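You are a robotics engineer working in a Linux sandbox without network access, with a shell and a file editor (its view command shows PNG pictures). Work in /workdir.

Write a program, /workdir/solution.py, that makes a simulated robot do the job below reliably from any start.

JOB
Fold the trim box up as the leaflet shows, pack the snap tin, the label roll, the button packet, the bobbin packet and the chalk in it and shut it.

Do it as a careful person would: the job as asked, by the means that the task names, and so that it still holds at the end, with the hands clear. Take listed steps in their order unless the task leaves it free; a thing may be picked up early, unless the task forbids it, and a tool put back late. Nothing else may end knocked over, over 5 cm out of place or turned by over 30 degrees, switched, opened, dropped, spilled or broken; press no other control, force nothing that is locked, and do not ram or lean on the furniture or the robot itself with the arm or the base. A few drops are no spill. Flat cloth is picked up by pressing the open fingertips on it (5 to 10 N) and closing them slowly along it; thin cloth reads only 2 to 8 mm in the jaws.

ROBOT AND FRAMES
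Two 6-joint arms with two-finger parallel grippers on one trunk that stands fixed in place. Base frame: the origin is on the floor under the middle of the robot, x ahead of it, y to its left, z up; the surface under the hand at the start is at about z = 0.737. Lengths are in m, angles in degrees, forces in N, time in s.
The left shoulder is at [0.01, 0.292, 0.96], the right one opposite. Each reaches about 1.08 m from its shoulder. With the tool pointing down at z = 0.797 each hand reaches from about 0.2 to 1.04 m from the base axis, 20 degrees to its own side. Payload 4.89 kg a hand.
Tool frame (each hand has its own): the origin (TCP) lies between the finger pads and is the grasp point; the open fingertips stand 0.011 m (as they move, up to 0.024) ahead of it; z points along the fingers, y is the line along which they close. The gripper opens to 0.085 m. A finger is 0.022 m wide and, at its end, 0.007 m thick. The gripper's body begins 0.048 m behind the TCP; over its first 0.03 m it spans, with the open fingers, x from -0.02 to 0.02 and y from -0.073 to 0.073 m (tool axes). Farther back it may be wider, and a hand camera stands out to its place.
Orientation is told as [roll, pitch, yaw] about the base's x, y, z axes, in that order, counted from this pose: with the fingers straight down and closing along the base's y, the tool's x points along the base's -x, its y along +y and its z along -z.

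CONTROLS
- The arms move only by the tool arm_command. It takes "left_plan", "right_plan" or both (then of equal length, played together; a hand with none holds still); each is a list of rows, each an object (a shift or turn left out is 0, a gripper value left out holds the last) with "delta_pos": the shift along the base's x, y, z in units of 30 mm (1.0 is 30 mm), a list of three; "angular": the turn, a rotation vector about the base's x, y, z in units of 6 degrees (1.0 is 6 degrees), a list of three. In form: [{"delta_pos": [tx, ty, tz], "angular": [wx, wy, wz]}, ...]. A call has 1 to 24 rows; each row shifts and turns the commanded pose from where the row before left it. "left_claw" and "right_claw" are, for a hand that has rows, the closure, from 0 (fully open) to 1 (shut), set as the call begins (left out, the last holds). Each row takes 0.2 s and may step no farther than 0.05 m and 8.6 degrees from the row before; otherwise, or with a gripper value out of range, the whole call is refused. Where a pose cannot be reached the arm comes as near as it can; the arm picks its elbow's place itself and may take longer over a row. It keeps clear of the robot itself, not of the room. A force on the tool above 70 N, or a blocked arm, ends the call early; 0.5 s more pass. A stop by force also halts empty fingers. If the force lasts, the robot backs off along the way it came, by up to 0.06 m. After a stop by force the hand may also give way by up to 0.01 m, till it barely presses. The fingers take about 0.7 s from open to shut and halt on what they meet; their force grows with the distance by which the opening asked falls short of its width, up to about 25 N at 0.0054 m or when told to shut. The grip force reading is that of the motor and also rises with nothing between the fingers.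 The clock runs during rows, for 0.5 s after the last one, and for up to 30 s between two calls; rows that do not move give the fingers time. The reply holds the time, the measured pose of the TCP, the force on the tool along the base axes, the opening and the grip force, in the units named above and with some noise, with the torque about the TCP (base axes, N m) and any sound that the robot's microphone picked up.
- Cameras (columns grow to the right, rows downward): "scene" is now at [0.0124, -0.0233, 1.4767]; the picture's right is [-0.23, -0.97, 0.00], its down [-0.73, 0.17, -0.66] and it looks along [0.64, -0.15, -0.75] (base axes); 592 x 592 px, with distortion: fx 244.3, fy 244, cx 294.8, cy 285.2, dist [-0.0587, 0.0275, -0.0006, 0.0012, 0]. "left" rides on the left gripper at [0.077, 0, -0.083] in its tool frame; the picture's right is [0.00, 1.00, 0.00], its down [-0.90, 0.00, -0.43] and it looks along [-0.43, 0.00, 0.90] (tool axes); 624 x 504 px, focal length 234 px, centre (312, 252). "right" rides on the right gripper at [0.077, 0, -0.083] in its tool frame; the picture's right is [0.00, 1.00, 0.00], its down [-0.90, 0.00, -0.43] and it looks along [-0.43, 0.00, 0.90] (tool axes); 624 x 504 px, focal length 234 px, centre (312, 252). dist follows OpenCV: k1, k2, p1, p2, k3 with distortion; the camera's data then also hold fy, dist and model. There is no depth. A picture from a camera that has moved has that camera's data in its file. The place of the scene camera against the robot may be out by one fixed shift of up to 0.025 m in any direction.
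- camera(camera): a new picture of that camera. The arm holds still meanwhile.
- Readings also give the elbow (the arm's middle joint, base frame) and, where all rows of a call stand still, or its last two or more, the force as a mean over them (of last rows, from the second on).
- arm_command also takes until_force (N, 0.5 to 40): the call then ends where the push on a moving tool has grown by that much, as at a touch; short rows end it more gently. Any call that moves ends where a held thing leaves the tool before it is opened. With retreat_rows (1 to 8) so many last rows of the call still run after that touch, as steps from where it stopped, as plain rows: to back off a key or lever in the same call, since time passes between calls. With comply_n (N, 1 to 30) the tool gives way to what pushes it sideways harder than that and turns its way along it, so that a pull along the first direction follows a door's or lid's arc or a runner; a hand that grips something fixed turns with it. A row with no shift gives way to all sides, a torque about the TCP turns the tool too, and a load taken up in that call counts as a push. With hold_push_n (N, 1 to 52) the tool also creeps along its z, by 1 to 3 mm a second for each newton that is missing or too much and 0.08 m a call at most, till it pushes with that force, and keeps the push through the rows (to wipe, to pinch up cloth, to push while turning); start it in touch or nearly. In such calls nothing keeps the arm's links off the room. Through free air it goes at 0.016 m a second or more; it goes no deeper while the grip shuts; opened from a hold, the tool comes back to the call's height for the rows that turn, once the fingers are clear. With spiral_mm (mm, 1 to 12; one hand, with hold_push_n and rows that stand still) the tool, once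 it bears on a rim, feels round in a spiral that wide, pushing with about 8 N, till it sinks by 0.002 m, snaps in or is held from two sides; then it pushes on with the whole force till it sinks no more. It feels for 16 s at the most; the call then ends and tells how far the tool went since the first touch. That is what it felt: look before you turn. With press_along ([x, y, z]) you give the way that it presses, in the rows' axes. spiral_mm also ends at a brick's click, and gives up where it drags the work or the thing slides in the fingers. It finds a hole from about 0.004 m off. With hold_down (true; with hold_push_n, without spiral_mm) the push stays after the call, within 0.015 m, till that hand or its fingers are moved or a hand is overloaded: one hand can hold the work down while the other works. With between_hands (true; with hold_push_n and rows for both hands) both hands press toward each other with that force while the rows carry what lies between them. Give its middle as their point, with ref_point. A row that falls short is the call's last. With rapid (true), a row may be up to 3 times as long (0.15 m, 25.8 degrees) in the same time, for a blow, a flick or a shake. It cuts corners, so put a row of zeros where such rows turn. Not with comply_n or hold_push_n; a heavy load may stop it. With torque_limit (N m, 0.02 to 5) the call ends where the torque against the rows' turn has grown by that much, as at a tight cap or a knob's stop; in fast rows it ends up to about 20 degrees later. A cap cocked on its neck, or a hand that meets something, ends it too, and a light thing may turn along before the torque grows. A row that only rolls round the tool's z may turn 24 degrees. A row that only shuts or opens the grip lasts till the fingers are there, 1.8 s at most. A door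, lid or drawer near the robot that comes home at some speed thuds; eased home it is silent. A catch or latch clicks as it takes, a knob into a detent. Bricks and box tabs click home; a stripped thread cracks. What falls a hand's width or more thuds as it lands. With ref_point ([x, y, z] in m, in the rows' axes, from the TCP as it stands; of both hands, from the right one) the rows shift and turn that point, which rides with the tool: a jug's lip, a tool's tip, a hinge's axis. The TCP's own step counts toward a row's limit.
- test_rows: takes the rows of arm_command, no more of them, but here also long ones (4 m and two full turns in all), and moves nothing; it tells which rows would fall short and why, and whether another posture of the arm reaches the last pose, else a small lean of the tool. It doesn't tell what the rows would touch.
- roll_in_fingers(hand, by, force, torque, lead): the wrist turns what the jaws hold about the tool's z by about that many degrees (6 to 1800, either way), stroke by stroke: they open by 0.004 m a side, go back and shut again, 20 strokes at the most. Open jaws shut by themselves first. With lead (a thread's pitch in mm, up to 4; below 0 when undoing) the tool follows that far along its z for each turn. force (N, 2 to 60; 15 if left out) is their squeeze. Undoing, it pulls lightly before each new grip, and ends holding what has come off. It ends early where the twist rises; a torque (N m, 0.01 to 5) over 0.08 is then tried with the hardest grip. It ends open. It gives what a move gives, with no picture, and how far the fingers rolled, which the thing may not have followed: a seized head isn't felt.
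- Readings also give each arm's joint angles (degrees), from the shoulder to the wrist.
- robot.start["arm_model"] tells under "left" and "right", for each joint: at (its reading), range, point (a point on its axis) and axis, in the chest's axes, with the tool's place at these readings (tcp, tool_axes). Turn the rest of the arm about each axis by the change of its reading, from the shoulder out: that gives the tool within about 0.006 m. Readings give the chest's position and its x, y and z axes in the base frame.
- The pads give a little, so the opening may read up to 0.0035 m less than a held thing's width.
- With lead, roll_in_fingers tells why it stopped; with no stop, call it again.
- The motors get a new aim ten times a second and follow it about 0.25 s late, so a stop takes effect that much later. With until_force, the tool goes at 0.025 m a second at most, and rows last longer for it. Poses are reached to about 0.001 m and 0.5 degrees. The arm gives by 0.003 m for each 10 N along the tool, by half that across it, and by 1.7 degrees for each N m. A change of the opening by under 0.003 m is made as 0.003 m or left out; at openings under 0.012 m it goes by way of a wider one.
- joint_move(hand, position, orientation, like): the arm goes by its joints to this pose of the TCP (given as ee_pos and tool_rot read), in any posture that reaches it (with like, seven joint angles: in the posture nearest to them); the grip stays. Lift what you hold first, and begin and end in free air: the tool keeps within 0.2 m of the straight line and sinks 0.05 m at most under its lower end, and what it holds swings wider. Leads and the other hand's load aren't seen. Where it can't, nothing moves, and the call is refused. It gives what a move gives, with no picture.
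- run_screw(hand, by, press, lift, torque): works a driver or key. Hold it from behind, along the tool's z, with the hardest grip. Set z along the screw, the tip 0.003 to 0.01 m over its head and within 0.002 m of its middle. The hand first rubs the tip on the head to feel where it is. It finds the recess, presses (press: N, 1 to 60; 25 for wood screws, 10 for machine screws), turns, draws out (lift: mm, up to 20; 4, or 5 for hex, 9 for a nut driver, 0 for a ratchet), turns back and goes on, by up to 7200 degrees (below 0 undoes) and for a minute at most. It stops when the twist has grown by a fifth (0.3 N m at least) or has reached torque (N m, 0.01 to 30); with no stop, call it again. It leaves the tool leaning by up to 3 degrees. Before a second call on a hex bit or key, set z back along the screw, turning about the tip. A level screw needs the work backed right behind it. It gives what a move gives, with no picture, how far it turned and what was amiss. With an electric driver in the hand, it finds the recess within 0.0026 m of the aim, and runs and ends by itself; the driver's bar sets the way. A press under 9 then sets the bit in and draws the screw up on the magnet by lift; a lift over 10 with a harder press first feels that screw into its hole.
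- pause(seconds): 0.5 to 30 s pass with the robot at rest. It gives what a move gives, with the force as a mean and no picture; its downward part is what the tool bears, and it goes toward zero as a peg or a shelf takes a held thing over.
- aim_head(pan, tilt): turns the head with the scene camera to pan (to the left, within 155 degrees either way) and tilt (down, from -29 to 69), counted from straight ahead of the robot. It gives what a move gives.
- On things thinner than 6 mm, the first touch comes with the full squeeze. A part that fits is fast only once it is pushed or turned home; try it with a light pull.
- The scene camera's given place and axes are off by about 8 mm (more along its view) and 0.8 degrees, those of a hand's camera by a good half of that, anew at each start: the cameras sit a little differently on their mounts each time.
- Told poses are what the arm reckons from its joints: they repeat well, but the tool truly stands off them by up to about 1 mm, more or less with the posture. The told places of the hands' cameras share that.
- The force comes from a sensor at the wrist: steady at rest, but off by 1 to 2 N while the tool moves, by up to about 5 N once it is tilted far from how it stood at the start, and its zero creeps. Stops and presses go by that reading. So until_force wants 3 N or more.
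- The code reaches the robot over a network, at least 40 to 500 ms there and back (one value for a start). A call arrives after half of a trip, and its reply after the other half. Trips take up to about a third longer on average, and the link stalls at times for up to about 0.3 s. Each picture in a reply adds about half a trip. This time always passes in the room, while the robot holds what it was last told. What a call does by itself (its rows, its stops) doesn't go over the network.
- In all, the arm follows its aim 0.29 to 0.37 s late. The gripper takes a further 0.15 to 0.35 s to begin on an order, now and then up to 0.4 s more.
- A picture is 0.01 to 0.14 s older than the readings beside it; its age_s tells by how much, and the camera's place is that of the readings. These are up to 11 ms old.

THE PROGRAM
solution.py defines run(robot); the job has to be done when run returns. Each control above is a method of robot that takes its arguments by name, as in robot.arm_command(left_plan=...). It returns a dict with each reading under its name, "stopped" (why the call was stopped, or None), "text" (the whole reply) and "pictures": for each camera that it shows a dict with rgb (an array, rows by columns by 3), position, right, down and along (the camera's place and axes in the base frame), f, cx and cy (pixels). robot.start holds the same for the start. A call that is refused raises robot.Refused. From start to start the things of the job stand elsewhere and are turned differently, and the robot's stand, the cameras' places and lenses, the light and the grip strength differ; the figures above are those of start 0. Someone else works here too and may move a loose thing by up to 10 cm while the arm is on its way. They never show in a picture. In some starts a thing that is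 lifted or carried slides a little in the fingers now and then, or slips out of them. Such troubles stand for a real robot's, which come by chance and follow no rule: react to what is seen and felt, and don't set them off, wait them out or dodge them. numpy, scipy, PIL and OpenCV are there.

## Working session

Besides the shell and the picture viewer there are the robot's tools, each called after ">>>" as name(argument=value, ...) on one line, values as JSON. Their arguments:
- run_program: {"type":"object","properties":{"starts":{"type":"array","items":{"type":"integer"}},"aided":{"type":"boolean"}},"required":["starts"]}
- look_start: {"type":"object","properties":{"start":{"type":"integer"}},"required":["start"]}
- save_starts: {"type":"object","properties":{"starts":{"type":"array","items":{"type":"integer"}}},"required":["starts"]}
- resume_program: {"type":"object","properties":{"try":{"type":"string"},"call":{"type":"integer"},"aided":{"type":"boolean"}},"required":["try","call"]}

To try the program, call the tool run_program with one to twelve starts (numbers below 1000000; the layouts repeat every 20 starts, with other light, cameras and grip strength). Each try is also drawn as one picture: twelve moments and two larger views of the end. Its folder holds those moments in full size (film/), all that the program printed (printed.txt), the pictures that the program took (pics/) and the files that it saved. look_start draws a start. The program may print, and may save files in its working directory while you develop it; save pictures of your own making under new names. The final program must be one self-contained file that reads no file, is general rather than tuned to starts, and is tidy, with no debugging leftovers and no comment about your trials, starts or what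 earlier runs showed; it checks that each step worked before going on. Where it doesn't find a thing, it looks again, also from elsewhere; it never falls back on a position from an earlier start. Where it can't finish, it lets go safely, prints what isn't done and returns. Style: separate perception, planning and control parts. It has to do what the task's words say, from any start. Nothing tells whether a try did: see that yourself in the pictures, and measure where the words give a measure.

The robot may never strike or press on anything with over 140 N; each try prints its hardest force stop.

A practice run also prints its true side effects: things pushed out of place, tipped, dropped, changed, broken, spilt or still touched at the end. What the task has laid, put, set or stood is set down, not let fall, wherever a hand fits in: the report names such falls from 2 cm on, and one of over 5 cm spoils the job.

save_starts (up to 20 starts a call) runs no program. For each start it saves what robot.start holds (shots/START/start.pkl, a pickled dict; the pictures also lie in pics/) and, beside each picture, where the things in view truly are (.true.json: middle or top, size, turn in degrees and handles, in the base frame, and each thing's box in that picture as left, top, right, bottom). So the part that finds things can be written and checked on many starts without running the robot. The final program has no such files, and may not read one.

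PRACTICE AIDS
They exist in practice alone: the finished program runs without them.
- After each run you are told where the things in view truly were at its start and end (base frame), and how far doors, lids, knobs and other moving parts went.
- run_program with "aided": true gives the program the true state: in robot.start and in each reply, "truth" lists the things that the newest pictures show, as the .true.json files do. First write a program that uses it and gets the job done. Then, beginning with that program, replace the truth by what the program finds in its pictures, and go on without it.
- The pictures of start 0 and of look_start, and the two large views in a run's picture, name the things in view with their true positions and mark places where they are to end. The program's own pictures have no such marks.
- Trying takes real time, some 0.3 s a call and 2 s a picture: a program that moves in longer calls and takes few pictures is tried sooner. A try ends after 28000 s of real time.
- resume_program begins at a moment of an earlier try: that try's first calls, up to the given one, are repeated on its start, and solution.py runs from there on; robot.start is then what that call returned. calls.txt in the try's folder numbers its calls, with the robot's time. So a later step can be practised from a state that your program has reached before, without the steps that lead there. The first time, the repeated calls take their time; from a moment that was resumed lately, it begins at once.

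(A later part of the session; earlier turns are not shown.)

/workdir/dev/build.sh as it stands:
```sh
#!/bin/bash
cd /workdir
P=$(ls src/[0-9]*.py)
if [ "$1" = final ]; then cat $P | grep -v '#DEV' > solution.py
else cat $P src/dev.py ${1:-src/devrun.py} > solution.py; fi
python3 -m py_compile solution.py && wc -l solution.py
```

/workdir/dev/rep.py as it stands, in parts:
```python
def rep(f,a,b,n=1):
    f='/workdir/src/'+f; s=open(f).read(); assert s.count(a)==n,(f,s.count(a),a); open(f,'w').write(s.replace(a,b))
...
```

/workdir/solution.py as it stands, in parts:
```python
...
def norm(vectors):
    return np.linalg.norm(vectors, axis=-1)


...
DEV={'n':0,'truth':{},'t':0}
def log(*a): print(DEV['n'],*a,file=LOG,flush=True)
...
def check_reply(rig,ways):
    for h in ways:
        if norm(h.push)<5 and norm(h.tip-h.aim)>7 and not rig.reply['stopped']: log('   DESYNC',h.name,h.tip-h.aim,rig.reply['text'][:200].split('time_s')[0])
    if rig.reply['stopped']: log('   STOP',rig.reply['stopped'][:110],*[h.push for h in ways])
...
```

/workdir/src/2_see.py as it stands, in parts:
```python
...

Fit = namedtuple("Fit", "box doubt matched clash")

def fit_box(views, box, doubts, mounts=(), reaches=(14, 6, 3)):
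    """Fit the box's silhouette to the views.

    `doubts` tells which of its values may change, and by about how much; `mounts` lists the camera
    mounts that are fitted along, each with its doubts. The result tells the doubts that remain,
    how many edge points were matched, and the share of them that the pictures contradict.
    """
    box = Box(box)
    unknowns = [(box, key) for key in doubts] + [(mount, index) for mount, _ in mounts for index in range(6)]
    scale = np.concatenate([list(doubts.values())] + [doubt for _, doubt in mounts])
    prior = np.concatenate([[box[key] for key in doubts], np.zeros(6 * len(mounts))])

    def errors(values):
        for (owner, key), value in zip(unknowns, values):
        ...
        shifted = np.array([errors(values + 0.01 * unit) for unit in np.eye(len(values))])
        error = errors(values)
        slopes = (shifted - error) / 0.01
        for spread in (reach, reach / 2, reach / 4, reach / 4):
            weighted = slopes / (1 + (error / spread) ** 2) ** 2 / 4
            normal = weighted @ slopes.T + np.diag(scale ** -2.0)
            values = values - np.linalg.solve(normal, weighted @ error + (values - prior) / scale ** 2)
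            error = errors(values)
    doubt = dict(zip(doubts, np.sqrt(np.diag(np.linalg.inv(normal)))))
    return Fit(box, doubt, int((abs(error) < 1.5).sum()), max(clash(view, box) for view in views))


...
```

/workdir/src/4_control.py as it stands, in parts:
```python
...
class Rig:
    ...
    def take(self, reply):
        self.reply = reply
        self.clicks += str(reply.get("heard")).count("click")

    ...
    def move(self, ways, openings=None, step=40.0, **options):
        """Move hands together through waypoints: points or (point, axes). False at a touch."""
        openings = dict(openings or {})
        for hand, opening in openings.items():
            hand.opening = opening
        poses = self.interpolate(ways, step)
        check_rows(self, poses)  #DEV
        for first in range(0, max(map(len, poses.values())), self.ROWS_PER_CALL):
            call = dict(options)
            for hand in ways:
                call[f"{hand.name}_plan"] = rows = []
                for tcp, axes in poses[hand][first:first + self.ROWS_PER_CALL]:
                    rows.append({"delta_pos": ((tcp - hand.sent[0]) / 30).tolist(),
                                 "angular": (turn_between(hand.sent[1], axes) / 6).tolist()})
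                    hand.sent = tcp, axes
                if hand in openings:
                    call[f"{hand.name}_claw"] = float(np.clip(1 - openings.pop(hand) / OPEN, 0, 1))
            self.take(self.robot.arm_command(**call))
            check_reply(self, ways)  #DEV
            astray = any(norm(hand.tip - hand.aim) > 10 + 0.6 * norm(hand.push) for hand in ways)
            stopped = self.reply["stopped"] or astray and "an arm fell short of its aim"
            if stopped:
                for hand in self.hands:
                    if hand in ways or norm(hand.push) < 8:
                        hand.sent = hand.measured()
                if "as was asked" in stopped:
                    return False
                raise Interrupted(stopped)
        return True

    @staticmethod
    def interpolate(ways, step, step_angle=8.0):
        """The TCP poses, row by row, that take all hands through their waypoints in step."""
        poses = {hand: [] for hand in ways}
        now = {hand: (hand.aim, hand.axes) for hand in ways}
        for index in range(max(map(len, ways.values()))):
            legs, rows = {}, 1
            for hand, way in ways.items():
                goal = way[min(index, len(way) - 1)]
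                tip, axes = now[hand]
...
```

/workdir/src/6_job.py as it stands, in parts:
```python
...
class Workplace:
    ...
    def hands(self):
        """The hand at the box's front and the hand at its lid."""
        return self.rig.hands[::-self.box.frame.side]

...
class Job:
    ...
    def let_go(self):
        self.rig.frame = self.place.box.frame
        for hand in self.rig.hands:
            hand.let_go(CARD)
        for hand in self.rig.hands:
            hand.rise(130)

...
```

```bash
cd /workdir && sed -n 1,320p src/6_job.py
```

```text
# ======================================================================================== the job

BASE = Frame((0, 0, 0))
POSE_DOUBT = {"x": 10, "y": 10, "yaw": 3}
HAND_MOUNT_DOUBT = (6, 6, 6, 0.6, 0.6, 0.6)
SCENE_MOUNT_DOUBT = (18, 18, 18, 0.9, 0.9, 0.9)

Step = namedtuple("Step", "name do creases")


def pair(part):
    return [f"near {part}", f"far {part}"]


class Workplace:
    """What the robot knows of the table, the box and the things, and the ways of looking again."""

    def __init__(self, rig):
        self.rig = rig
        self.mounts = {name: np.zeros(6) for name in ("scene", "left", "right")}
        self.box = Box.flat(700, 0, 740, 0)
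        self.things, self.table, self.locked = {}, None, []

    @property
    def hands(self):
        """The hand at the box's front and the hand at its lid."""
        return self.rig.hands[::-self.box.frame.side]

    def view(self, camera):
        return View(self.rig.robot.camera(camera=camera)["pictures"][camera], self.mounts[camera])

    def believe(self, box):
        box.update(dict.fromkeys(self.locked, 90), **{name: min(box[name], 90) for name in ("front", "back")})
        self.box, self.rig.frame = box, box.frame
        log_box(box)  #DEV

    def inside(self, thing):
        return rectangle_gap(self.box.frame.from_base(thing.place), 0, (76, 68)) < 0 and self.box["inner"] > 45

    def unpacked(self):
        return [kind for kind in KINDS if not self.inside(self.things[kind])]

    def obstacles(self, without=None):
        surfaces = [thing.surface() for kind, thing in self.things.items() if kind != without]
        return np.vstack([self.table.clutter, box_points(self.box), *surfaces])

    def park(self, *hands):
        """Take hands up and out of the scene camera's view of the table."""
        self.rig.frame = BASE
        ways = {}
        for hand in hands:
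            spot = vec(390, 390 * np.sign(hand.arm.points[0, 1]), self.box["z"] + 400)
            if norm(hand.aim - spot) > 30:
                clear = box_points(self.box)[:, 2].max(initial=self.box["z"] + 50) + 40
                ways[hand] = [vec(*hand.aim[:2], max(hand.aim[2], clear)), (spot, tool())]
        if ways:
            self.rig.move(ways)
            self.rig.settle(*ways)

    def hover(self, *poses):
        """Bring both hands to (x, y, z, spin) over the box and take their pictures."""
        self.rig.frame = self.box.frame
        self.rig.move({hand: unwound([(vec(*hand.aim[:2], max(hand.aim[2], pose[2] - 50)), hand.axes),
                                      (vec(*pose[:3]), tool(pose[3]))])
                       for hand, pose in zip(self.hands, poses)}, dict.fromkeys(self.hands, 0))
        self.rig.settle(*self.hands)
        return [self.view(hand.name) for hand in self.hands]

    def survey(self):
        """Find the blank, feel the table's height, calibrate the cameras and find the things."""
        self.park(*self.hands)
        for pan in (0, 0, 20, -20):
            self.rig.take(self.rig.robot.aim_head(pan=pan, tilt=48))
            self.mounts["scene"][:] = 0
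            scene = self.view("scene")
            before = search_box(scene, self.box, range(-180, 180, 5))
            log('scene clash', clash(scene, before))  #DEV
            if clash(scene, before) > 0.3:
                continue
            self.believe(before)
            calibrated = self.calibrate_hands()
            self.park(*self.hands)
            scene = self.view("scene")
            after = search_box(scene, before, [0])
            if calibrated and norm(after.frame.origin - before.frame.origin) < 12:
                break
        else:
            raise Unfinished("the flat box was not found")
        scene.mount[:3] = scene.told_axes @ (self.box.frame.origin - after.frame.origin)
        fit_box([scene], self.box, {}, [(scene.mount, SCENE_MOUNT_DOUBT)], reaches=(5, 3, 3))
        self.find_things(KINDS, scene)
        self.table = Table(scene, self.box, self.things.values())
        for hand in self.hands:
            hand.arm.room = self.table.end_gap
        log('table', self.table.along, self.table.right_end)  #DEV

    def calibrate_hands(self):
        """Fit the hand cameras' mounts to views of the flat blank from several sides."""
        mounts = [(self.mounts[hand.name], HAND_MOUNT_DOUBT) for hand in self.hands]
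        loose = {"x": 30, "y": 30, "yaw": 5}
        views = self.hover((-60, -120, 200, FROM_FRONT), (-60, 140, 170, FROM_FRONT))
        fit = fit_box(views, search_box(views[0], self.box, range(-30, 31, 3)), loose, reaches=(25, 12, 8))
        if fit.matched < 30:
            return False
        self.believe(fit.box)
        views += self.hover((-100, -60, 170, 0), (-100, 230, 170, 0))
        views += self.hover((-30, 20, 130, FROM_LID), (-40, 270, 200, FROM_LID))
        views += self.hover((0, -110, 80, FROM_FRONT), (0, 260, 80, FROM_LID))
        touches = []
        for hand in self.hands:
            start = hand.aim
            hand.go(vec(*start[:2], 28))
            if not hand.go(vec(*start[:2], -22), step=4, until_force=4):
                touches.append(hand.tip[2] - CARD + 0.4)
            hand.go(start)
        if len(touches) < 2 or np.ptp(touches) > 2.5:
            return False
        fit = fit_box(views, Box(self.box, z=self.box["z"] + np.mean(touches)), loose, mounts, (25, 12, 5, 3))
        log('calibrated', touches, fit.matched, fit.clash)  #DEV
        self.believe(fit.box)
        return fit.matched > 500

    def find_things(self, kinds, scene=None):
        """Find things on the table, in the scene picture and else with the hands' cameras."""
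        if scene is None:
            self.park(*self.hands)
            scene = self.view("scene")
        missing = self.note_things(scene, kinds)
        for hand in self.hands:
            for x, y in ((600, 330), (820, 300), (620, 60)):
                spot = vec(x, y * np.sign(hand.arm.points[0, 1]), self.box["z"] + 310)
                if missing and hand.arm.slack(spot, tool()) > 10:
                    self.rig.frame = BASE
                    hand.go((spot, tool()))
                    self.rig.settle(hand)
                    missing = self.note_things(self.view(hand.name), missing)
            self.park(hand)
        if missing:
            raise Unfinished(f"the {missing[0].name} was not found")

    def note_things(self, view, kinds, tracking=False):
        """Note where the view shows these things; returns those that it does not show."""
        missing = []
        for kind in kinds:
            known = self.things.get(kind)
            where = (known.place[2], known.place) if tracking else (self.box["z"], None)
            others = [other for other in self.things.values() if other is not known and other.kind.round and kind.round]
            thing = find_thing(view, kind, *where, others)
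            if known and not thing and kind.underside != kind.colour:
                thing = find_thing(view, kind._replace(colour=kind.underside), *where, others)
            if thing:
                self.things[kind] = thing._replace(kind=kind)
            else:
                missing.append(kind)
        log_things({kind: None if kind in missing else self.things[kind] for kind in kinds}, tracking)  #DEV
        return missing

    def follow(self, hand, kind):
        """See a thing below the hand, which swings its camera round if glare or a shadow hides it."""
        tip, axes = hand.aim, hand.axes
        for spin in (0, 45, -45):
            spun = axes @ turn(spin * Z)
            if spin and gripper_gap(self.obstacles(), tip, spun, OPEN) > 7:
                hand.go((tip, spun))
            self.rig.settle(hand)
            view = self.view(hand.name)
            if not self.note_things(view, [kind], tracking=True):
                return view
        raise Interrupted(f"the {kind.name} is not where it was")

    def inspect(self, changed=(), **expected):
        """Look at the whole box with both hands: where it lies and how the changed creases stand."""
        self.rig.frame = self.box.frame
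        self.box.update(expected)
        for hand in self.hands:
            hand.rise(80)
        raised = self.box["back"] > 15 or "back" in changed
        poses = (0, -75, 130, FROM_FRONT), (0, 290, 270, FROM_LID) if raised else (0, 215, 130, FROM_LID)
        for doubted in (changed, changed, [name for name in CREASES if name not in self.locked]):
            views = self.hover(*poses)
            fit = self.refit(views, doubted)
            if fit.matched > 40 and fit.clash < 0.25:
                self.believe(fit.box)
                return views
            self.park(*self.hands)
            scene = self.view("scene")
            rough = search_box(scene, self.box, range(-45, 46, 3))
            self.believe(fit_box([scene], rough, POSE_DOUBT, reaches=(4, 3)).box)
        raise Unfinished("the box was lost from view")

    def refit(self, views, changed=()):
        box = self.box
        doubts = dict(POSE_DOUBT, **{name: 4 for name in CREASES if abs(box[name]) > 5 and name not in self.locked})
        if changed:
            box = search_angles(views, fit_box(views, box, doubts, reaches=(14, 6)).box, changed)
        fit = fit_box(views, box, dict(doubts, **dict.fromkeys(changed, 10)))
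        log('  fit', fit.matched, '%.2f' % fit.clash)  #DEV
        return fit

    def check_box(self, view, changed=()):
        """Correct what is believed of the box from one picture."""
        fit = self.refit([view], changed)
        if fit.matched < 20 or fit.clash > 0.3:
            raise Interrupted("the box is not where it was")
        self.believe(fit.box)

    def glance(self, hand, *way, changed=()):
        """Check the box in one hand's picture, taken at the end of the way."""
        if way:
            hand.go(*way)
        self.rig.settle(hand)
        view = self.view(hand.name)
        self.check_box(view, changed)
        return view

    def measure_ears(self, hand, end, names):
        """Read a pair of ears' angles off their top edges, from other places if these are unclear."""
        start = hand.aim, hand.axes
        for x, z in ((0, 120), (-25, 85), (25, 85)):
            view = self.glance(hand, (vec(x, 95 * end, z), tool(-90 * end)))
            angles = {name: ear_angle(view, self.box, name) for name in names}
            log('  ears', angles, [true_angle(self.box, name) for name in names])  #DEV
            self.box.update({name: angle for name, angle in angles.items() if angle is not None})
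            if None not in angles.values():
                break
        hand.go(start)


class Carrier:
    """Moves things: out of the way of the folding, and into the box."""

    def __init__(self, place):
        self.place, self.rig = place, place.rig

    def travel(self, hand, goal, load=None, opening=None):
        place, self.rig.frame = self.place, BASE
        way = choose_route(hand.arm, (hand.aim, hand.axes), goal, place.obstacles(load), place.box.frame,
                           place.table, load)
        if load: log('  route', *[place.box.frame.from_base(tip).round() for tip, _ in way])  #DEV
        hand.go(*way, opening=opening, step=25 if load else 40)

    def look_at(self, kind, grasp):
        """Hover over a thing and see it from close by. Returns the grasp corrected to it."""
        place, hand, before = self.place, grasp.hand, self.place.things[kind]
        place.park(*[other for other in self.rig.hands if other is not hand])
        self.travel(hand, grasp.hover(), opening=min(grasp.width + 20, OPEN))
        if norm(hand.aim - grasp.hover()[0]) > 5:
            hand.go(grasp.hover())
        place.follow(hand, kind)
        thing = place.things[kind]
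        shift, spin = thing.place - before.place, wrap(thing.yaw - before.yaw, 180)
        grasp = grasp._replace(tip=grasp.tip + shift, axes=turn(spin * Z) @ grasp.axes)
        return grasp if norm(shift) < 15 and abs(spin) < 20 and grasp.slack() > 0 else None

    def pick(self, kind, grasp):
        hand, along = grasp.hand, grasp.axes[:, 2]
        hand.go((grasp.tip - 60 * along, grasp.axes), grasp.tip - 28 * along, step=25)
        if not hand.go(grasp.tip, step=5, until_force=8) and norm(hand.tip - grasp.tip) > 5:
            raise Interrupted(f"the fingers met something beside the {kind.name}")
        hand.grip(grasp.width - 7)
        say('gripped w%.1f' % hand.width, hand, only='')  #DEV
        if abs(hand.width - grasp.width + 1) > 4:
            hand.grip(min(grasp.width + 20, OPEN))
            raise Interrupted(f"the {kind.name} is not in the fingers")

    def lower(self, kind, target):
        """Carry the held thing to the target and lower it till it touches down."""
        hand = target.hand
        self.travel(hand, (target.tip, target.axes), load=kind)
        if hand.aim[2] > target.tip[2] + 70:
            hand.go(target.tip + 60 * Z, step=25)
        if not hand.holding:
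            raise Interrupted(f"the {kind.name} slipped out of the fingers")
        hand.go(target.tip - 4 * Z, step=5, until_force=4)
        log('  set down', hand.tip - target.tip, hand.push, hand.width)  #DEV
        if hand.tip[2] > target.tip[2] + 12:
            raise Interrupted(f"the {kind.name} met something on its way down")

    def carry(self, kind, grasp, target):
        """Pick a thing up with one grasp and set it down with the other, or else take it back."""
        hand, thing = grasp.hand, self.place.things[kind]
        self.pick(kind, grasp)
        try:
            self.lower(kind, target)
        except Interrupted:
            if hand.holding:
                self.lower(kind, grasp)
            raise
        hand.grip(grasp.width + 6)
        self.place.things[kind] = Thing(kind, thing.place + target.tip - grasp.tip,
                                        thing.yaw + spin_of(target.axes) - spin_of(grasp.axes))
        hand.go(target.tip - 20 * target.axes[:, 2], target.hover(), step=30)
        return self.place.follow(hand, kind)

    def attempt(self, kind, grasp, choose_target):
        """One try at moving a thing. After a mishap the hand lets go and the thing is found again."""
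        try:
            seen = self.look_at(kind, grasp)
            target = seen and choose_target(seen)
            return target and self.carry(kind, seen, target)
        except Interrupted as mishap:
            print(f"Trying again: {mishap}.")
            log('MISHAP', mishap)  #DEV
            grasp.hand.let_go(self.place.box["z"] + 1)
            grasp.hand.rise(self.place.box["z"] + 130)
            self.rig.settle(grasp.hand)
            if self.place.note_things(self.place.view(grasp.hand.name), [kind]):
                self.place.find_things([kind])
            return None

    def any_grasp(self, kind):
        grasps = grasps_of(self.place.things[kind], self.rig.hands, (0, 12, -12, 24, -24, 36, -36))
        return choose_grasp(grasps, self.place.obstacles(kind))

    def set_aside(self, kind, goal):
        place, (grasp, _) = self.place, self.any_grasp(kind)
        if grasp is None:
            raise Unfinished(f"the {kind.name} is out of reach")
        log('set aside', kind.name, grasp.hand.name, grasp.axes[:, 2], self.any_grasp(kind)[1])  #DEV
        others = [thing for thing in place.things.values() if thing.kind != kind]
```

```bash
cd /workdir && sed -n 320,620p src/6_job.py; cat src/dev.py
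```

```text
        others = [thing for thing in place.things.values() if thing.kind != kind]
        self.attempt(kind, grasp, lambda seen: choose_spot(seen, others, place.box, goal, place.table))

    def clear_way(self, goal, margin=0):
        """Move away whatever lies in the box's way or too near it. True if anything had to move."""
        for count in range(12):
            near = [kind for kind in self.place.unpacked()
                    if free_of_work(self.place.things[kind].place, self.place.box, goal) < margin]
            if not near:
                return count > 0
            self.set_aside(max(near, key=lambda kind: self.any_grasp(kind)[1]), goal)
        raise Unfinished("the things could not be cleared from around the box")

    def pack(self, kind):
        """Lay a thing in the box. If it falls in, it is laid anew wherever the fingers can get at it."""
        place = self.place
        packed = list(filter(place.inside, place.things.values()))
        for _ in range(8):
            grasps = [grasp for grasp in grasps_of(place.things[kind], self.rig.hands, [0])
                      if grasp.width == kind.width]
            grasp, room = choose_grasp(grasps, place.obstacles(kind))
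            if room > 3:
                log('pack', kind.name, grasp.hand.name, room)  #DEV
                view = self.attempt(kind, grasp, lambda seen: choose_slot(kind, seen, place.box, packed))
                if not view:
                    continue
                place.check_box(view)
            elif not place.inside(place.things[kind]):
                self.set_aside(kind, place.box)
            if place.inside(place.things[kind]):
                return
        raise Unfinished(f"the {kind.name} could not be packed")


class Job:
    """The steps of the leaflet, each one checked and, where needed, tried again."""

    def __init__(self, robot):
        self.rig = Rig(robot)
        self.place = Workplace(self.rig)
        self.carrier = Carrier(self.place)

    def steps(self):
        return [Step("find the box and the things", self.survey, []),
                Step("fold up the sides", self.fold_sides, pair("side")),
                Step("fold in the front ears", self.fold_front_ears, []),
                Step("roll the front wall over and lock it", self.roll_front, ["front", "top", "inner"]),
                Step("fold in the back ears", self.fold_back_ears, []),
                Step("fold up the lid's wings", self.fold_wings, pair("wing")),
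                Step("fold up the lid's flap", self.fold_flap, ["flap"]),
                Step("raise the back wall", self.raise_back, ["back"]),
                Step("pack the things", self.pack, []),
                Step("shut the lid", self.shut, ["back", "lid"])]

    def perform(self, step):
        upset = False
        for _ in range(6):
            log('=====', step.name, 't=%.0f' % DEV['t'])  #DEV
            try:
                if upset:
                    self.recover(step)
                    upset = False
                if step.do():
                    return
            except Interrupted as mishap:
                print(f"Trying again to {step.name}: {mishap}.")
                log('MISHAP', mishap)  #DEV
                upset = True
        raise Unfinished("the step did not work in several tries")

    def recover(self, step):
        """After a mishap, let go and look again at the box and at the things that are not in it."""
        place = self.place
        self.let_go()
        if place.table:
            place.inspect(step.creases)
            if place.unpacked():
                place.find_things(place.unpacked())
                place.inspect()

    def let_go(self):
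        self.rig.frame = self.place.box.frame
        for hand in self.rig.hands:
            hand.let_go(CARD)
        for hand in self.rig.hands:
            hand.rise(130)

    def survey(self):
        self.place.survey()
        self.settle_box(always=True)
        return True

    def settle_box(self, always=False):
        """See that the box lies where both hands can work all round it, with nothing near."""
        place = self.place
        arms = [hand.arm for hand in place.hands]
        if always or not workable(place.box, arms, place.table):
            goal = choose_work_pose(place.box, place.things.values(), arms, place.table)
            log('goal', goal['x'], goal['y'], goal['yaw'], work_room(goal, arms, place.table))  #DEV
            for _ in range(8):
                if self.carrier.clear_way(goal) or always:
                    place.inspect()
                always = False
                if not self.drag(goal):
                    break
        if self.carrier.clear_way(place.box, margin=-10):
            place.inspect()

    def drag(self, goal):
        """Slide the box toward the goal under both hands' fingertips. False if it is there."""
        place, force = self.place, 20
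        ends = vec(0, -165 if place.box["top"] < 10 else -45, CARD), vec(0, 275, CARD)
        spin = (goal["yaw"] - place.box["yaw"]) * goal.frame.side
        shifts = [place.box.frame.from_base(goal.frame.to_base(end)) - end for end in ends]
        log('drag', *shifts)  #DEV
        if max(map(norm, shifts)) < 9:
            return False
        self.rig.move({hand: [end + 90 * Z, end + 25 * Z] for hand, end in zip(place.hands, ends)})
        self.rig.move({hand: [end, end + hand.give(-force * Z)] for hand, end in zip(place.hands, ends)}, step=7)
        self.rig.move({hand: [(hand.aim + 1.05 * shift + hand.give(0.4 * force * shift / max(norm(shift), 5)),
                               turn(spin * Z) @ hand.axes)] for hand, shift in zip(place.hands, shifts)}, step=6)
        place.inspect(x=goal["x"], y=goal["y"], yaw=goal["yaw"])
        return True

    def hold_base(self):
        """Hold the base down with the rear hand, and look at the box with the front hand."""
        front, rear = self.place.hands
        self.settle_box()
        hold_down(rear, vec(0, 45, CARD), tool(FROM_LID, -30), 45)
        self.place.glance(front)

    def hold_lid(self):
        """Hold the lid down with the front hand, and look at the box with the rear hand."""
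        front, rear = self.place.hands
        self.settle_box()
        rear.go(vec(0, 290, 110))
        hold_down(front, vec(0, 170, CARD), tool(FROM_FRONT, 30), 45)
        self.place.glance(rear)

    def short_of(self, names, angle):
        return [name for name in names if self.place.box[name] < angle]

    def fold_sides(self):
        place, front = self.place, self.place.hands[0]
        for name in self.short_of(pair("side"), 86):
            self.hold_base()
            crease = Crease.of(name, -30, WALL)
            if place.box[name] < 60:
                reach_behind(front, crease, FROM_FRONT)
                fold_over(front, crease, place.box[name], 153, moment=420, dwell=10)
            else:
                press_crease(front, crease, FROM_FRONT, 157, 18)
            place.inspect([name], **{name: 89}, **{name.replace("side", ear): -25 for ear in ("front ear", "back ear")})
        return not self.short_of(pair("side"), 86)

    def fold_ears(self, hand, end, names, top):
        place = self.place
        place.measure_ears(hand, end, names)
        for name in self.short_of(names, 68):
            sweep_ear(hand, (-1, 1)[names.index(name)], end, place.box[name], top)
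            place.box[name] = 80
        place.inspect(names)
        place.measure_ears(hand, end, names)
        return not self.short_of(names, 68)

    def fold_front_ears(self):
        self.hold_base()
        return self.fold_ears(self.place.hands[0], -1, pair("front ear"), 150)

    def roll_front(self):
        place, (front, rear) = self.place, self.place.hands
        self.hold_base()
        if place.box["front"] < 25:
            raise_front_wall(front, place.box["front"] + place.box["top"] + place.box["inner"])
        if place.box["front"] < 80:
            roll_inner_wall(front, 82 if place.box["front"] < 25 else 88)
        push_wall_home(front, rear)
        place.box.update(front=90, top=90, inner=90, **dict.fromkeys(pair("front ear"), 90))
        place.glance(front, vec(0, -60, 110))
        height = press_on(front, vec(0, -79, RIM), (15, 30))
        place.inspect(["front"])
        if (self.rig.clicks >= 2 or height < RIM) and place.box["front"] > 80:
            place.locked = ["front", "top", "inner", *pair("side"), *pair("front ear")]
        return bool(place.locked)

    def fold_back_ears(self):
        front, rear = self.place.hands
        self.settle_box()
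        hold_down(front, vec(0, -35, CARD), tool(FROM_FRONT, 15), 25)
        return self.fold_ears(rear, 1, pair("back ear"), 155)

    def fold_wings(self):
        place, rear = self.place, self.place.hands[1]
        for name in self.short_of(pair("wing"), 88):
            self.hold_lid()
            crease = Crease.of(name, 245, WING)
            if place.box[name] < 45:
                reach_behind(rear, crease, FROM_LID)
                fold_over(rear, crease, place.box[name], 120)
            press_crease(rear, crease, FROM_LID, 157, 8)
            place.inspect([name], **{name: 93})
        return not self.short_of(pair("wing"), 88)

    def fold_flap(self):
        place, rear = self.place, self.place.hands[1]
        if place.box["flap"] < 45:
            self.hold_lid()
            crease = Crease.of("flap", 0, FLAP)
            reach_behind(rear, crease, 0)
            fold_over(rear, crease, place.box["flap"], 115, lean=16.5)
            place.inspect(["flap"], flap=56)
        return place.box["flap"] >= 45

    def raise_back(self):
        place, (front, rear) = self.place, self.place.hands
        hold_down(front, vec(0, 0, CARD), tool(FROM_FRONT, 30), 30)
        place.glance(rear)
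        if place.box["back"] < 18:
            lift_lid(rear, place.box)
            place.inspect(["back"], back=28)
            if place.box["back"] < 18:
                return False
            hold_down(front, vec(0, 0, CARD), tool(FROM_FRONT, 30), 30)
        reach_under_lid(rear, place.box["back"] + place.box["lid"])
        swing = [behind_lid(rear, back, lid, 125, lean)
                 for back, lid, lean in ((32, 0, 50), (50, 3, 45), (70, 6, 40), (90, 9, 35))]
        rear.go(*swing, step=15)
        say('raised', rear, only='')  #DEV
        self.rig.wait(3)
        rear.go(*swing[::-1], vec(0, 320, swing[0][0][2]), (vec(0, 330, 230), tool(FROM_LID, -20)), step=25)
        place.inspect(["back"], back=45)
        return place.box["back"] > 30

    def pack(self):
        place = self.place
        for kind in place.unpacked():
            self.carrier.pack(kind)
        place.park(*place.hands)
        scene = place.view("scene")
        place.inspect()
        hidden = place.note_things(place.glance(place.hands[0], vec(0, 20, 130)), KINDS, tracking=True)
        # What shows neither in the box nor on the table lies under another thing, where it was put.
        place.note_things(scene, hidden)
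        return not place.unpacked()

    def shut(self):
        place, (front, rear) = self.place, self.place.hands
        if place.box.gape > 12:
            if place.box["lid"] < 50:
                hold_down(front, vec(0, -75.5, RIM), tool(FROM_FRONT, 40), 20)
            swing_lid(rear, place.box["back"], place.box["lid"])
            front.go(front.aim + 16 * Z, front.aim + 18 * Z, front.aim + vec(0, -70, 25), step=20)
            self.tuck_in()
        press_lid(front, rear)
        place.inspect(["back", "lid"], back=88, lid=92, flap=87)
        if place.box.gape < 12:
            # The rim hides a shut lid from this side, so the fit starts from one that would show.
            place.box.update(back=88, lid=84)
            place.glance(front, (vec(-50, 10, 90), tool()), changed=["lid"])
        return place.box.gape < 3

    def tuck_in(self):
        """Push the lid on till it is seen to gape just enough for the flap to swing in, and tuck that in."""
        place, (front, rear), pushed = self.place, self.place.hands, 63
        for _ in range(4):
            rear.go(at_hinge(rear, pushed, 6), step=4)
            place.box.update(back=90, lid=65, flap=57, **dict.fromkeys(pair("back ear"), 90))
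            place.glance(front, (vec(0, -140, 150), tool(FROM_FRONT, 20)), changed=["lid"])
            log('gape', place.box.gape, true_angles('bw l lf'))  #DEV
            if 21 < place.box.gape < 29:
                return tuck_flap(front, rear, place.box.gape, pushed)
            pushed += np.clip(place.box.gape - 25, -8, 8)
        raise Interrupted("the lid does not follow the hand")


def run(robot):
    robot = Spy(robot)  #DEV
    job = Job(robot)
    steps = job.steps()
    steps = dev_steps(job, steps)  #DEV
    try:
        while steps:
            job.perform(steps[0])
            steps.pop(0)
            dev_save(job, steps)  #DEV
        print("The box is folded, packed and shut.")
    except (Unfinished, Interrupted, robot.Refused) as reason:
        print(f"Stopped: {reason}. Not done: {'; '.join(step.name for step in steps)}.")
        log('GAVE UP', reason)  #DEV
    job.let_go()
    dev_end(job)  #DEV

# ---------------------------------------------------------------- development aids
import time, pickle
np.set_printoptions(precision=1,suppress=True,linewidth=200)
LOG=open('log.txt','w')
DEV={'n':0,'truth':{},'t':0}
def log(*a): print(DEV['n'],*a,file=LOG,flush=True)
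class Spy:
    def __init__(s,r):
        s.r=r; s.start=dict(r.start); s.Refused=r.Refused; s.note(r.start)
        s.start.setdefault('arm_model',MODEL)
    def note(s,o):
        if 'truth' in o: DEV['truth']={t['name']:t for t in o['truth']}
        DEV['t']=o.get('time_s',DEV['t'])
    def __getattr__(s,k):
        def f(**kw):
            DEV['n']+=1; o=getattr(s.r,k)(**kw); s.note(o)
            if k=='camera' and 'truth' in o: pickle.dump(DEV['truth'],open('truth_%03d.pkl'%DEV['n'],'wb'))
            if o.get('heard'): log('   heard',o['heard'])
            return o
        return f
def _fk(a,q):
    R=np.eye(3); t=np.zeros(3); P=[];A=[]
    for an,p,ax in zip(q-a.angles,a.points,a.axes):
        P.append(R@p+t);A.append(R@ax); R=R@turn(an*ax); t=P[-1]-R@p
    return np.array(P)
def _links(a,tcp,R):
    z=R[:,2]; c=tcp-z*a.hand-a.points[0]
    pan=np.arctan2(c[1],c[0])-np.arcsin(a.offset/norm(c[:2])); u=vec(np.cos(pan),np.sin(pan),0); n=np.cross(Z,u)
    l=np.cross(z,n); l/=norm(l); P5=c+a.points[0]; P4=P5-a.wrist*l; P3=P4-n*np.sign(a.offset)*127
    d=P3-a.points[0]; d=d-n*(d@n); D=min(norm(d),816); e=d/norm(d); x=(D*D+425**2-392**2)/(2*D)
    return P5,P4,P3,a.points[0]+e*x+np.cross(e,n)*np.sqrt(425**2-x*x)
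def dev_spheres(h,p,R):
    t=finger_reach(h.opening); y=h.opening/2
    L=[(x,sg*(y+4),t-d,6) for sg in(-1,1) for x in(-6,6) for d in (5,15)]+[(0,sg*a,d,r) for sg in(-1,1) for a,d,r in((y+10,t-30,13),(y+16,t-48,18),(y*.6+32,-45,19),(y*.3+46,-64,19))]
    L+=[(0,0,-d,39) for d in (80,100,120,140,170,200)]+[(0,0,-240,45),(0,0,-265,42),(78,0,-95,21),(55,0,-115,12),(-40,0,-100,21),(-40,0,-115,21)]
    L=np.array(L,float); C=np.c_[p+L[:,:3]@R.T,L[:,3]]; P5,P4,P3,P2=_links(h.arm,p,R)
    for a,b,r,n in ((P3,P4,44,4),(P2,P3,45,8),(P4,P5,42,3)): C=np.r_[C,np.c_[np.linspace(a,b,n),np.full(n,r)]]
    return C
def check_rows(rig,poses):
    N=max(map(len,poses.values())); g=[]; sl=999
    for i in range(N):
        S=[dev_spheres(h,*(poses[h][i] if h in poses else h.measured())) for h in rig.hands]
        g.append((norm(S[0][:,None,:3]-S[1][None,:,:3])-S[0][:,3:]-S[1][:,3]).min())
        for h in poses: p,R=poses[h][i]; sl=min(sl,h.arm.slack(p+R[:,2]*finger_reach(OPEN/2),R))
    if min(g)<12: log('   NEAR row',np.argmin(g),'of',N,'%.0f'%min(g))
    if sl<8: log('   REACH %.0f'%sl)
def check_reply(rig,ways):
    for h in ways:
        if norm(h.push)<5 and norm(h.tip-h.aim)>7 and not rig.reply['stopped']: log('   DESYNC',h.name,h.tip-h.aim,rig.reply['text'][:200].split('time_s')[0])
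    if rig.reply['stopped']: log('   STOP',rig.reply['stopped'][:110],*[h.push for h in ways])
def log_sync(h):
    if norm(h.tip-h.aim)>1.8: log('   sync',h.name,h.tip-h.aim,h.push)
def true_angles(only=None):
    o=''
    for n,t in DEV['truth'].items():
        k=''.join(w[0] for w in n.split()[2:])
        if 'moves' in t and abs(t['now'])>=0.5 and (only is None or k in only.split()): o+=' %s=%.0f'%(k,t['now'])
    return o
def true_pose(T=None):
    T=DEV['truth'] if T is None else T
    if 'trim box' not in T: return None
    b=T['trim box']; c=np.array(b['centre']); yaw=b['yaw']
    piv={'left side':(-91.5,0),'right side':(91.5,0),'front wall':(0,-86.5),'back wall':(0,86.5)}
    flat=lambda n:abs(T.get('trim box '+n,{'now':9})['now'])<2
    if flat('front wall'): piv['wall top']=(0,-134.5)
    if flat('back wall'):
        piv['lid']=(0,134.5)
        if flat('lid'): piv.update({'lid flap':(0,297.6),'left lid wing':(-87,216.4),'right lid wing':(87,216.4)})
    A=[(0,0)];B=[c[:2]*1000]
    for n,p in piv.items():
        if 'trim box '+n in T: A.append(p);B.append(np.array(T['trim box '+n]['pivot'][:2])*1000)
    A=np.array(A,float);B=np.array(B)
    if len(A)>2:
        a=(A-A.mean(0))@[1,1j];q=(B-B.mean(0))@[1,1j]
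        yaw=float(np.clip(yaw+np.degrees(np.angle((q*a.conj()).sum()*np.exp(-1j*np.radians(yaw)))),yaw-.5,yaw+.5))
    c2=(B-A@turn(yaw*Z)[:2,:2].T).mean(0)
    return vec(*c2,(b['foot_top_z'][0]+b['foot_top_z'][1]+c[2])*1000/3-1.5,yaw)
def say(tag,*hs,only=None):
    log(tag,*['%s p%s f%s'%(h.name[0],h.tip,h.push) for h in hs],true_angles(only))
MODEL={'left': {'at': [17.85, 11.66, 0.0, 98.06, 109.7, 90.01, 17.86], 'range': [[-170.0, 170.0], [-95.0, 112.0], [0.0, 0.0], [2.0, 164.0], [-66.0, 273.0], [-170.0, 170.0], [-175.0, 175.0]], 'point': [[0.06, 0.42, 0.0], [0.0177, 0.2886, 0.0], [0.0177, 0.2886, 0.0], [0.1396, 0.387, 0.4162], [0.4908, 0.2739, 0.284], [0.4519, 0.153, 0.284], [0.5471, 0.1224, 0.184]], 'axis': [[0.0, 0.0, -1.0], [0.3066, 0.9518, 0.0], [0.0, 0.0, 0.0], [0.3066, 0.9518, 0.0], [-0.3066, -0.9518, 0.0], [0.9518, -0.3066, -0.0003], [0.0003, -0.0002, 1.0]], 'slides': [False, False, False, False, False, False, False], 'tcp': [0.547, 0.1224, 0.0419], 'tool_axes': [[-1.0, 0.0, 0.0003], [0.0, 1.0, 0.0002], [-0.0003, 0.0002, -1.0]]}, 'right': {'at': [-4.79, -4.46, 0.0, 106.72, 102.26, 89.99, -4.79], 'range': [[-170.0, 170.0], [-95.0, 112.0], [0.0, 0.0], [2.0, 164.0], [-66.0, 273.0], [-170.0, 170.0], [-175.0, 175.0]], 'point': [[0.06, -0.42, 0.0], [0.0715, -0.2825, 0.0], [0.0715, -0.2825, 0.0], [0.0276, -0.4103, 0.4237], [0.4094, -0.4423, 0.3405], [0.42, -0.3157, 0.3405], [0.5196, -0.3241, 0.2405]], 'axis': [[0.0, 0.0, 1.0], [0.0836, 0.9965, 0.0], [0.0, 0.0, 0.0], [0.0836, 0.9965, 0.0], [-0.0836, -0.9965, 0.0], [-0.9965, 0.0836, -0.0001], [0.0001, 0.0001, -1.0]], 'slides': [False, False, False, False, False, False, False], 'tcp': [0.5196, -0.3241, 0.0984], 'tool_axes': [[-1.0, 0.0001, -0.0001], [0.0001, 1.0, 0.0001], [0.0001, 0.0001, -1.0]]}}
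TN={'front':'front wall','top':'wall top','inner':'inner wall','back':'back wall','lid':'lid','flap':'lid flap'}
def true_angle(box,name,T=None):
    T=DEV['truth'] if T is None else T
    if name in TN: n=TN[name]
    else:
        a,b=name.split(' ',1); n=('left' if (a=='near')==(box.frame.side>0) else 'right')+' '+b.replace('wing','lid wing')
    return T.get('trim box '+n,{}).get('now')
def log_box(box):
    p=true_pose(); o=''
    for n in CREASES:
        t=true_angle(box,n); last=DEV.setdefault('ang',{}).get(n,(0,0))
        if abs(box[n]-last[0])>2.5 or (t is not None and abs(t-last[1])>1.5):
            o+=' %s=%.0f/%s'%(''.join(w[0] for w in n.split()) if ' ' in n else n,box[n],'?' if t is None else '%.0f'%t); DEV['ang'][n]=(box[n],last[1] if t is None else t)
    log('  box %.0f %.0f %.1f'%(box['x'],box['y'],box['yaw']),'' if p is None else 'err%s'%wrap(vec(box['x'],box['y'],box['z'],box['yaw'])-p),o)
def log_things(found,tracking):
    o=[]
    for k,g in found.items():
        T=DEV['truth'].get(k.name)
        o.append('%s:%s'%(k.name[:6],'NONE' if g is None else g.place[:2].round() if T is None else '%.0f,%.0f,%.0f%s'%(*(g.place-1000*np.array(T['centre']))[:2],0 if k.round else wrap(g.yaw-T['yaw'],180),' TILT%d'%T['tilt'] if T['tilt']>2 else '')))
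    log('  things',*o)
def dev_save(job,steps):
    p=job.place; job.rig.wait(.5)
    pickle.dump(dict(n=DEV['n'],left=len(steps),box=dict(p.box),mounts=p.mounts,things=[(k.name,t.place,t.yaw) for k,t in p.things.items()],table={k:v.astype('f2') if k[:3]=='to_' else v.astype('f4') for k,v in p.table.__dict__.items()},clicks=job.rig.clicks),open('state_%d.pkl'%(10-len(steps)),'wb'))
STATE=None; UPTO=99
def dev_hook(job): pass
def dev_steps(job,steps):
    steps=steps[:UPTO]
    if STATE is None: return steps
    import base64,zlib
    S=pickle.loads(zlib.decompress(base64.b64decode(STATE))); p=job.place; DEV['n']=S['n']
    p.mounts=S['mounts']; p.believe(Box(S['box'])); K={k.name:k for k in KINDS}; p.things={K[n]:Thing(K[n],a,b) for n,a,b in S['things']}
    p.table=Table.__new__(Table); p.table.__dict__.update({k:v.astype(float) for k,v in S['table'].items()}); job.rig.clicks=S['clicks']
    if 'right_end' in S['table']:
        for h in job.rig.hands: h.arm.room=p.table.end_gap
    if S['left']<=6: p.locked=["front", "top", "inner", *pair("side"), *pair("front ear")]; p.believe(p.box)
    dev_hook(job)
    return steps[10-S['left']:]
def dev_end(job):
    if not DEV['truth']: return
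    job.place.park(*job.rig.hands); job.rig.wait(10); job.place.view('scene'); p=true_pose(); f=Frame(p[:3],p[3]) if p is not None else job.place.box.frame
    log('END t=%.0f cpu=%.0f'%(DEV['t'],time.process_time()),true_angles())
```

```bash
cd /workdir && dev/build.sh final && awk 'length>120{print FILENAME": "FNR": "length}' solution.py; python3 - <<'E'
import ast,re,collections
src=open('/workdir/solution.py').read()
t=ast.parse(src)
defs=set()
for n in ast.walk(t):
    if isinstance(n,(ast.FunctionDef,ast.ClassDef)): defs.add(n.name)
    if isinstance(n,ast.Name) and isinstance(n.ctx,ast.Store): defs.add(n.id)
    if isinstance(n,ast.Attribute) and isinstance(n.ctx,ast.Store): defs.add(n.attr)
loads=collections.Counter()
for n in ast.walk(t):
    if isinstance(n,ast.Name) and isinstance(n.ctx,ast.Load): loads[n.id]+=1
    if isinstance(n,ast.Attribute) and isinstance(n.ctx,ast.Load): loads[n.attr]+=1
print('unused:',[d for d in defs if not loads[d]])
import builtins
alln=set(defs)|set(dir(builtins))|{a.arg for n in ast.walk(t) if isinstance(n,ast.arguments) for a in n.args+n.kwonlyargs+[x for x in (n.vararg,n.kwarg) if x]}|{(a.asname or a.name) for n in ast.walk(t) if isinstance(n,(ast.Import,ast.ImportFrom)) for a in n.names}
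print('undefined:',{n.id for n in ast.walk(t) if isinstance(n,ast.Name) and n.id not in alln})
# per function unused locals/args
for f in ast.walk(t):
    if isinstance(f,ast.FunctionDef):
        st={n.id for n in ast.walk(f) if isinstance(n,ast.Name) and isinstance(n.ctx,ast.Store)}|{a.arg for a in f.args.args}
        ld={n.id for n in ast.walk(f) if isinstance(n,ast.Name) and isinstance(n.ctx,ast.Load)}
        u=st-ld-{'_','self','cls'}
        if u: print(f.name,u)
print([ (i+1) for i,l in enumerate(src.split('\n')) if l.rstrip()!=l])
for m in re.finditer(r'\n+(?=(def |class |# ====))',src):
    if len(m.group(0))!=3: print(src[:m.end()].count('\n')+1,len(m.group(0)),src[m.end():m.end()+40].split('\n')[0])
print(repr(src[-80:]))
E
grep -n "\.doubt\|rig\.left\|rig\.right\|self\.left\|self\.right\b" solution.py
```

```text
1842 solution.py
unused: ['left', 'right', 'run', '__init__', '_']
undefined: {'mishap', 'reason'}
[]
797 2 class Interrupted(Exception):
960 2 class Crease(namedtuple("Crease", "point
1257 2 # ======================================
'reason}. Not done: {\'; \'.join(step.name for step in steps)}.")\n    job.let_go()\n'
894:        self.hands = self.left, self.right = Hand(self, "left"), Hand(self, "right")
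```

```bash
cd /workdir && python3 - <<'E'
exec(open('/workdir/dev/rep.py').read())
print(open('/workdir/dev/rep.py').read())
E
tail -c 200 src/5_skills.py | cat -A | tail -4; tail -c 100 src/4_control.py | cat -A | tail -4; cat dev/sum.py
```

```text
def rep(f,a,b,n=1):
    f='/workdir/src/'+f; s=open(f).read(); assert s.count(a)==n,(f,s.count(a),a); open(f,'w').write(s.replace(a,b))
def between(f,a,b,new):
    p='/workdir/src/'+f; s=open(p).read(); i=s.index(a); j=s.index(b,i) if b else len(s); open(p,'w').write(s[:i]+new+s[j:])

    front.rig.move({front: [vec(0, -60, RIM - 2.5)], rear: [rear.tip + 4 * Z]}, step=3)$
    say('shut', front, rear, only='bw l lf')  #DEV$
    front.rig.wait(10)$
$
                                for part in np.arange(1, rows + 1) / rows]$
        return poses$
$
$
import sys,glob,re,os
n=sys.argv[1] if len(sys.argv)>1 else sorted(glob.glob('/workdir/runs/*'))[-1].split('/')[-1][:3]
for d in sorted(glob.glob('/workdir/runs/%03d_*'%int(n)),key=lambda d:int(d.split('start')[-1])):
    print('##',os.path.basename(d)); step=''; shown=''; last=''; cnt=0
    if not os.path.exists(d+'/log.txt'): print(open(d+'/printed.txt').read()); continue
    for l in open(d+'/log.txt'):
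        l=l.rstrip()
        if '=====' in l:
            s=l.split('===== ')[1].split(' t=')[0]
            if s==step: print('  AGAIN',l)
            step=s; continue
        if re.search('MISHAP|NEAR|REACH|DESYNC|POPPED|GAVE|END|NONE|TILT|!!',l) or ('STOP' in l and 'as was asked' not in l):
            key=l.split()[1]
            if key==last and key in('DESYNC','NEAR','REACH'): continue
            last=key; cnt+=1
            if cnt>8 and key not in('GAVE','END'): continue
            print('  ',('[%s] '%step[-12:] if step!=shown else '')+l[:170]); shown=step
```

```bash
cd /workdir && python3 - <<'E'
exec(open('/workdir/dev/rep.py').read())
rep('2_see.py','"box doubt matched clash"','"box matched clash"')
rep('2_see.py','''each with its doubts. The result tells the doubts that remain,
    how many edge points were matched, and the share of them that the pictures contradict.''','''each with its doubts. The result tells how many edge points
    were matched, and the share of the silhouette that the pictures contradict.''')
rep('2_see.py','''    doubt = dict(zip(doubts, np.sqrt(np.diag(np.linalg.inv(normal)))))
    return Fit(box, doubt, int''','''    return Fit(box, int''')
rep('4_control.py','self.hands = self.left, self.right = Hand','self.hands = Hand')
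rep('4_control.py','''            self.take(self.robot.arm_command(**call))
            check_reply(self, ways)  #DEV
            astray = any(norm(hand.tip - hand.aim) > 10 + 0.6 * norm(hand.push) for hand in ways)
            stopped = self.reply["stopped"] or astray and "an arm fell short of its aim"
''','''            stopped = self.send(call, ways)
''')
rep('4_control.py','''    @staticmethod
    def interpolate''','''    def send(self, call, hands):
        """Make one call that moves these hands. Returns why it ended early, if it did."""
        try:
            self.take(self.robot.arm_command(**call))
        except self.robot.Refused as refusal:
            return f"a move was refused ({refusal})"
        check_reply(self, hands)  #DEV
        astray = any(norm(hand.tip - hand.aim) > 10 + 0.6 * norm(hand.push) for hand in hands)
        return self.reply["stopped"] or astray and "an arm fell short of its aim"

    @staticmethod
    def interpolate''')
open('/workdir/src/5_skills.py','a').write('\n\n')
rep('6_job.py','''        log('GAVE UP', reason)  #DEV
    job.let_go()
''','''        log('GAVE UP', reason)  #DEV
    finally:
        job.let_go()
''')
E
grep -rn "doubt\b" dev/*.py | grep "\.doubt" | head; dev/build.sh final; cp solution.py keep/final_a.py
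```

```text
1851 solution.py
```

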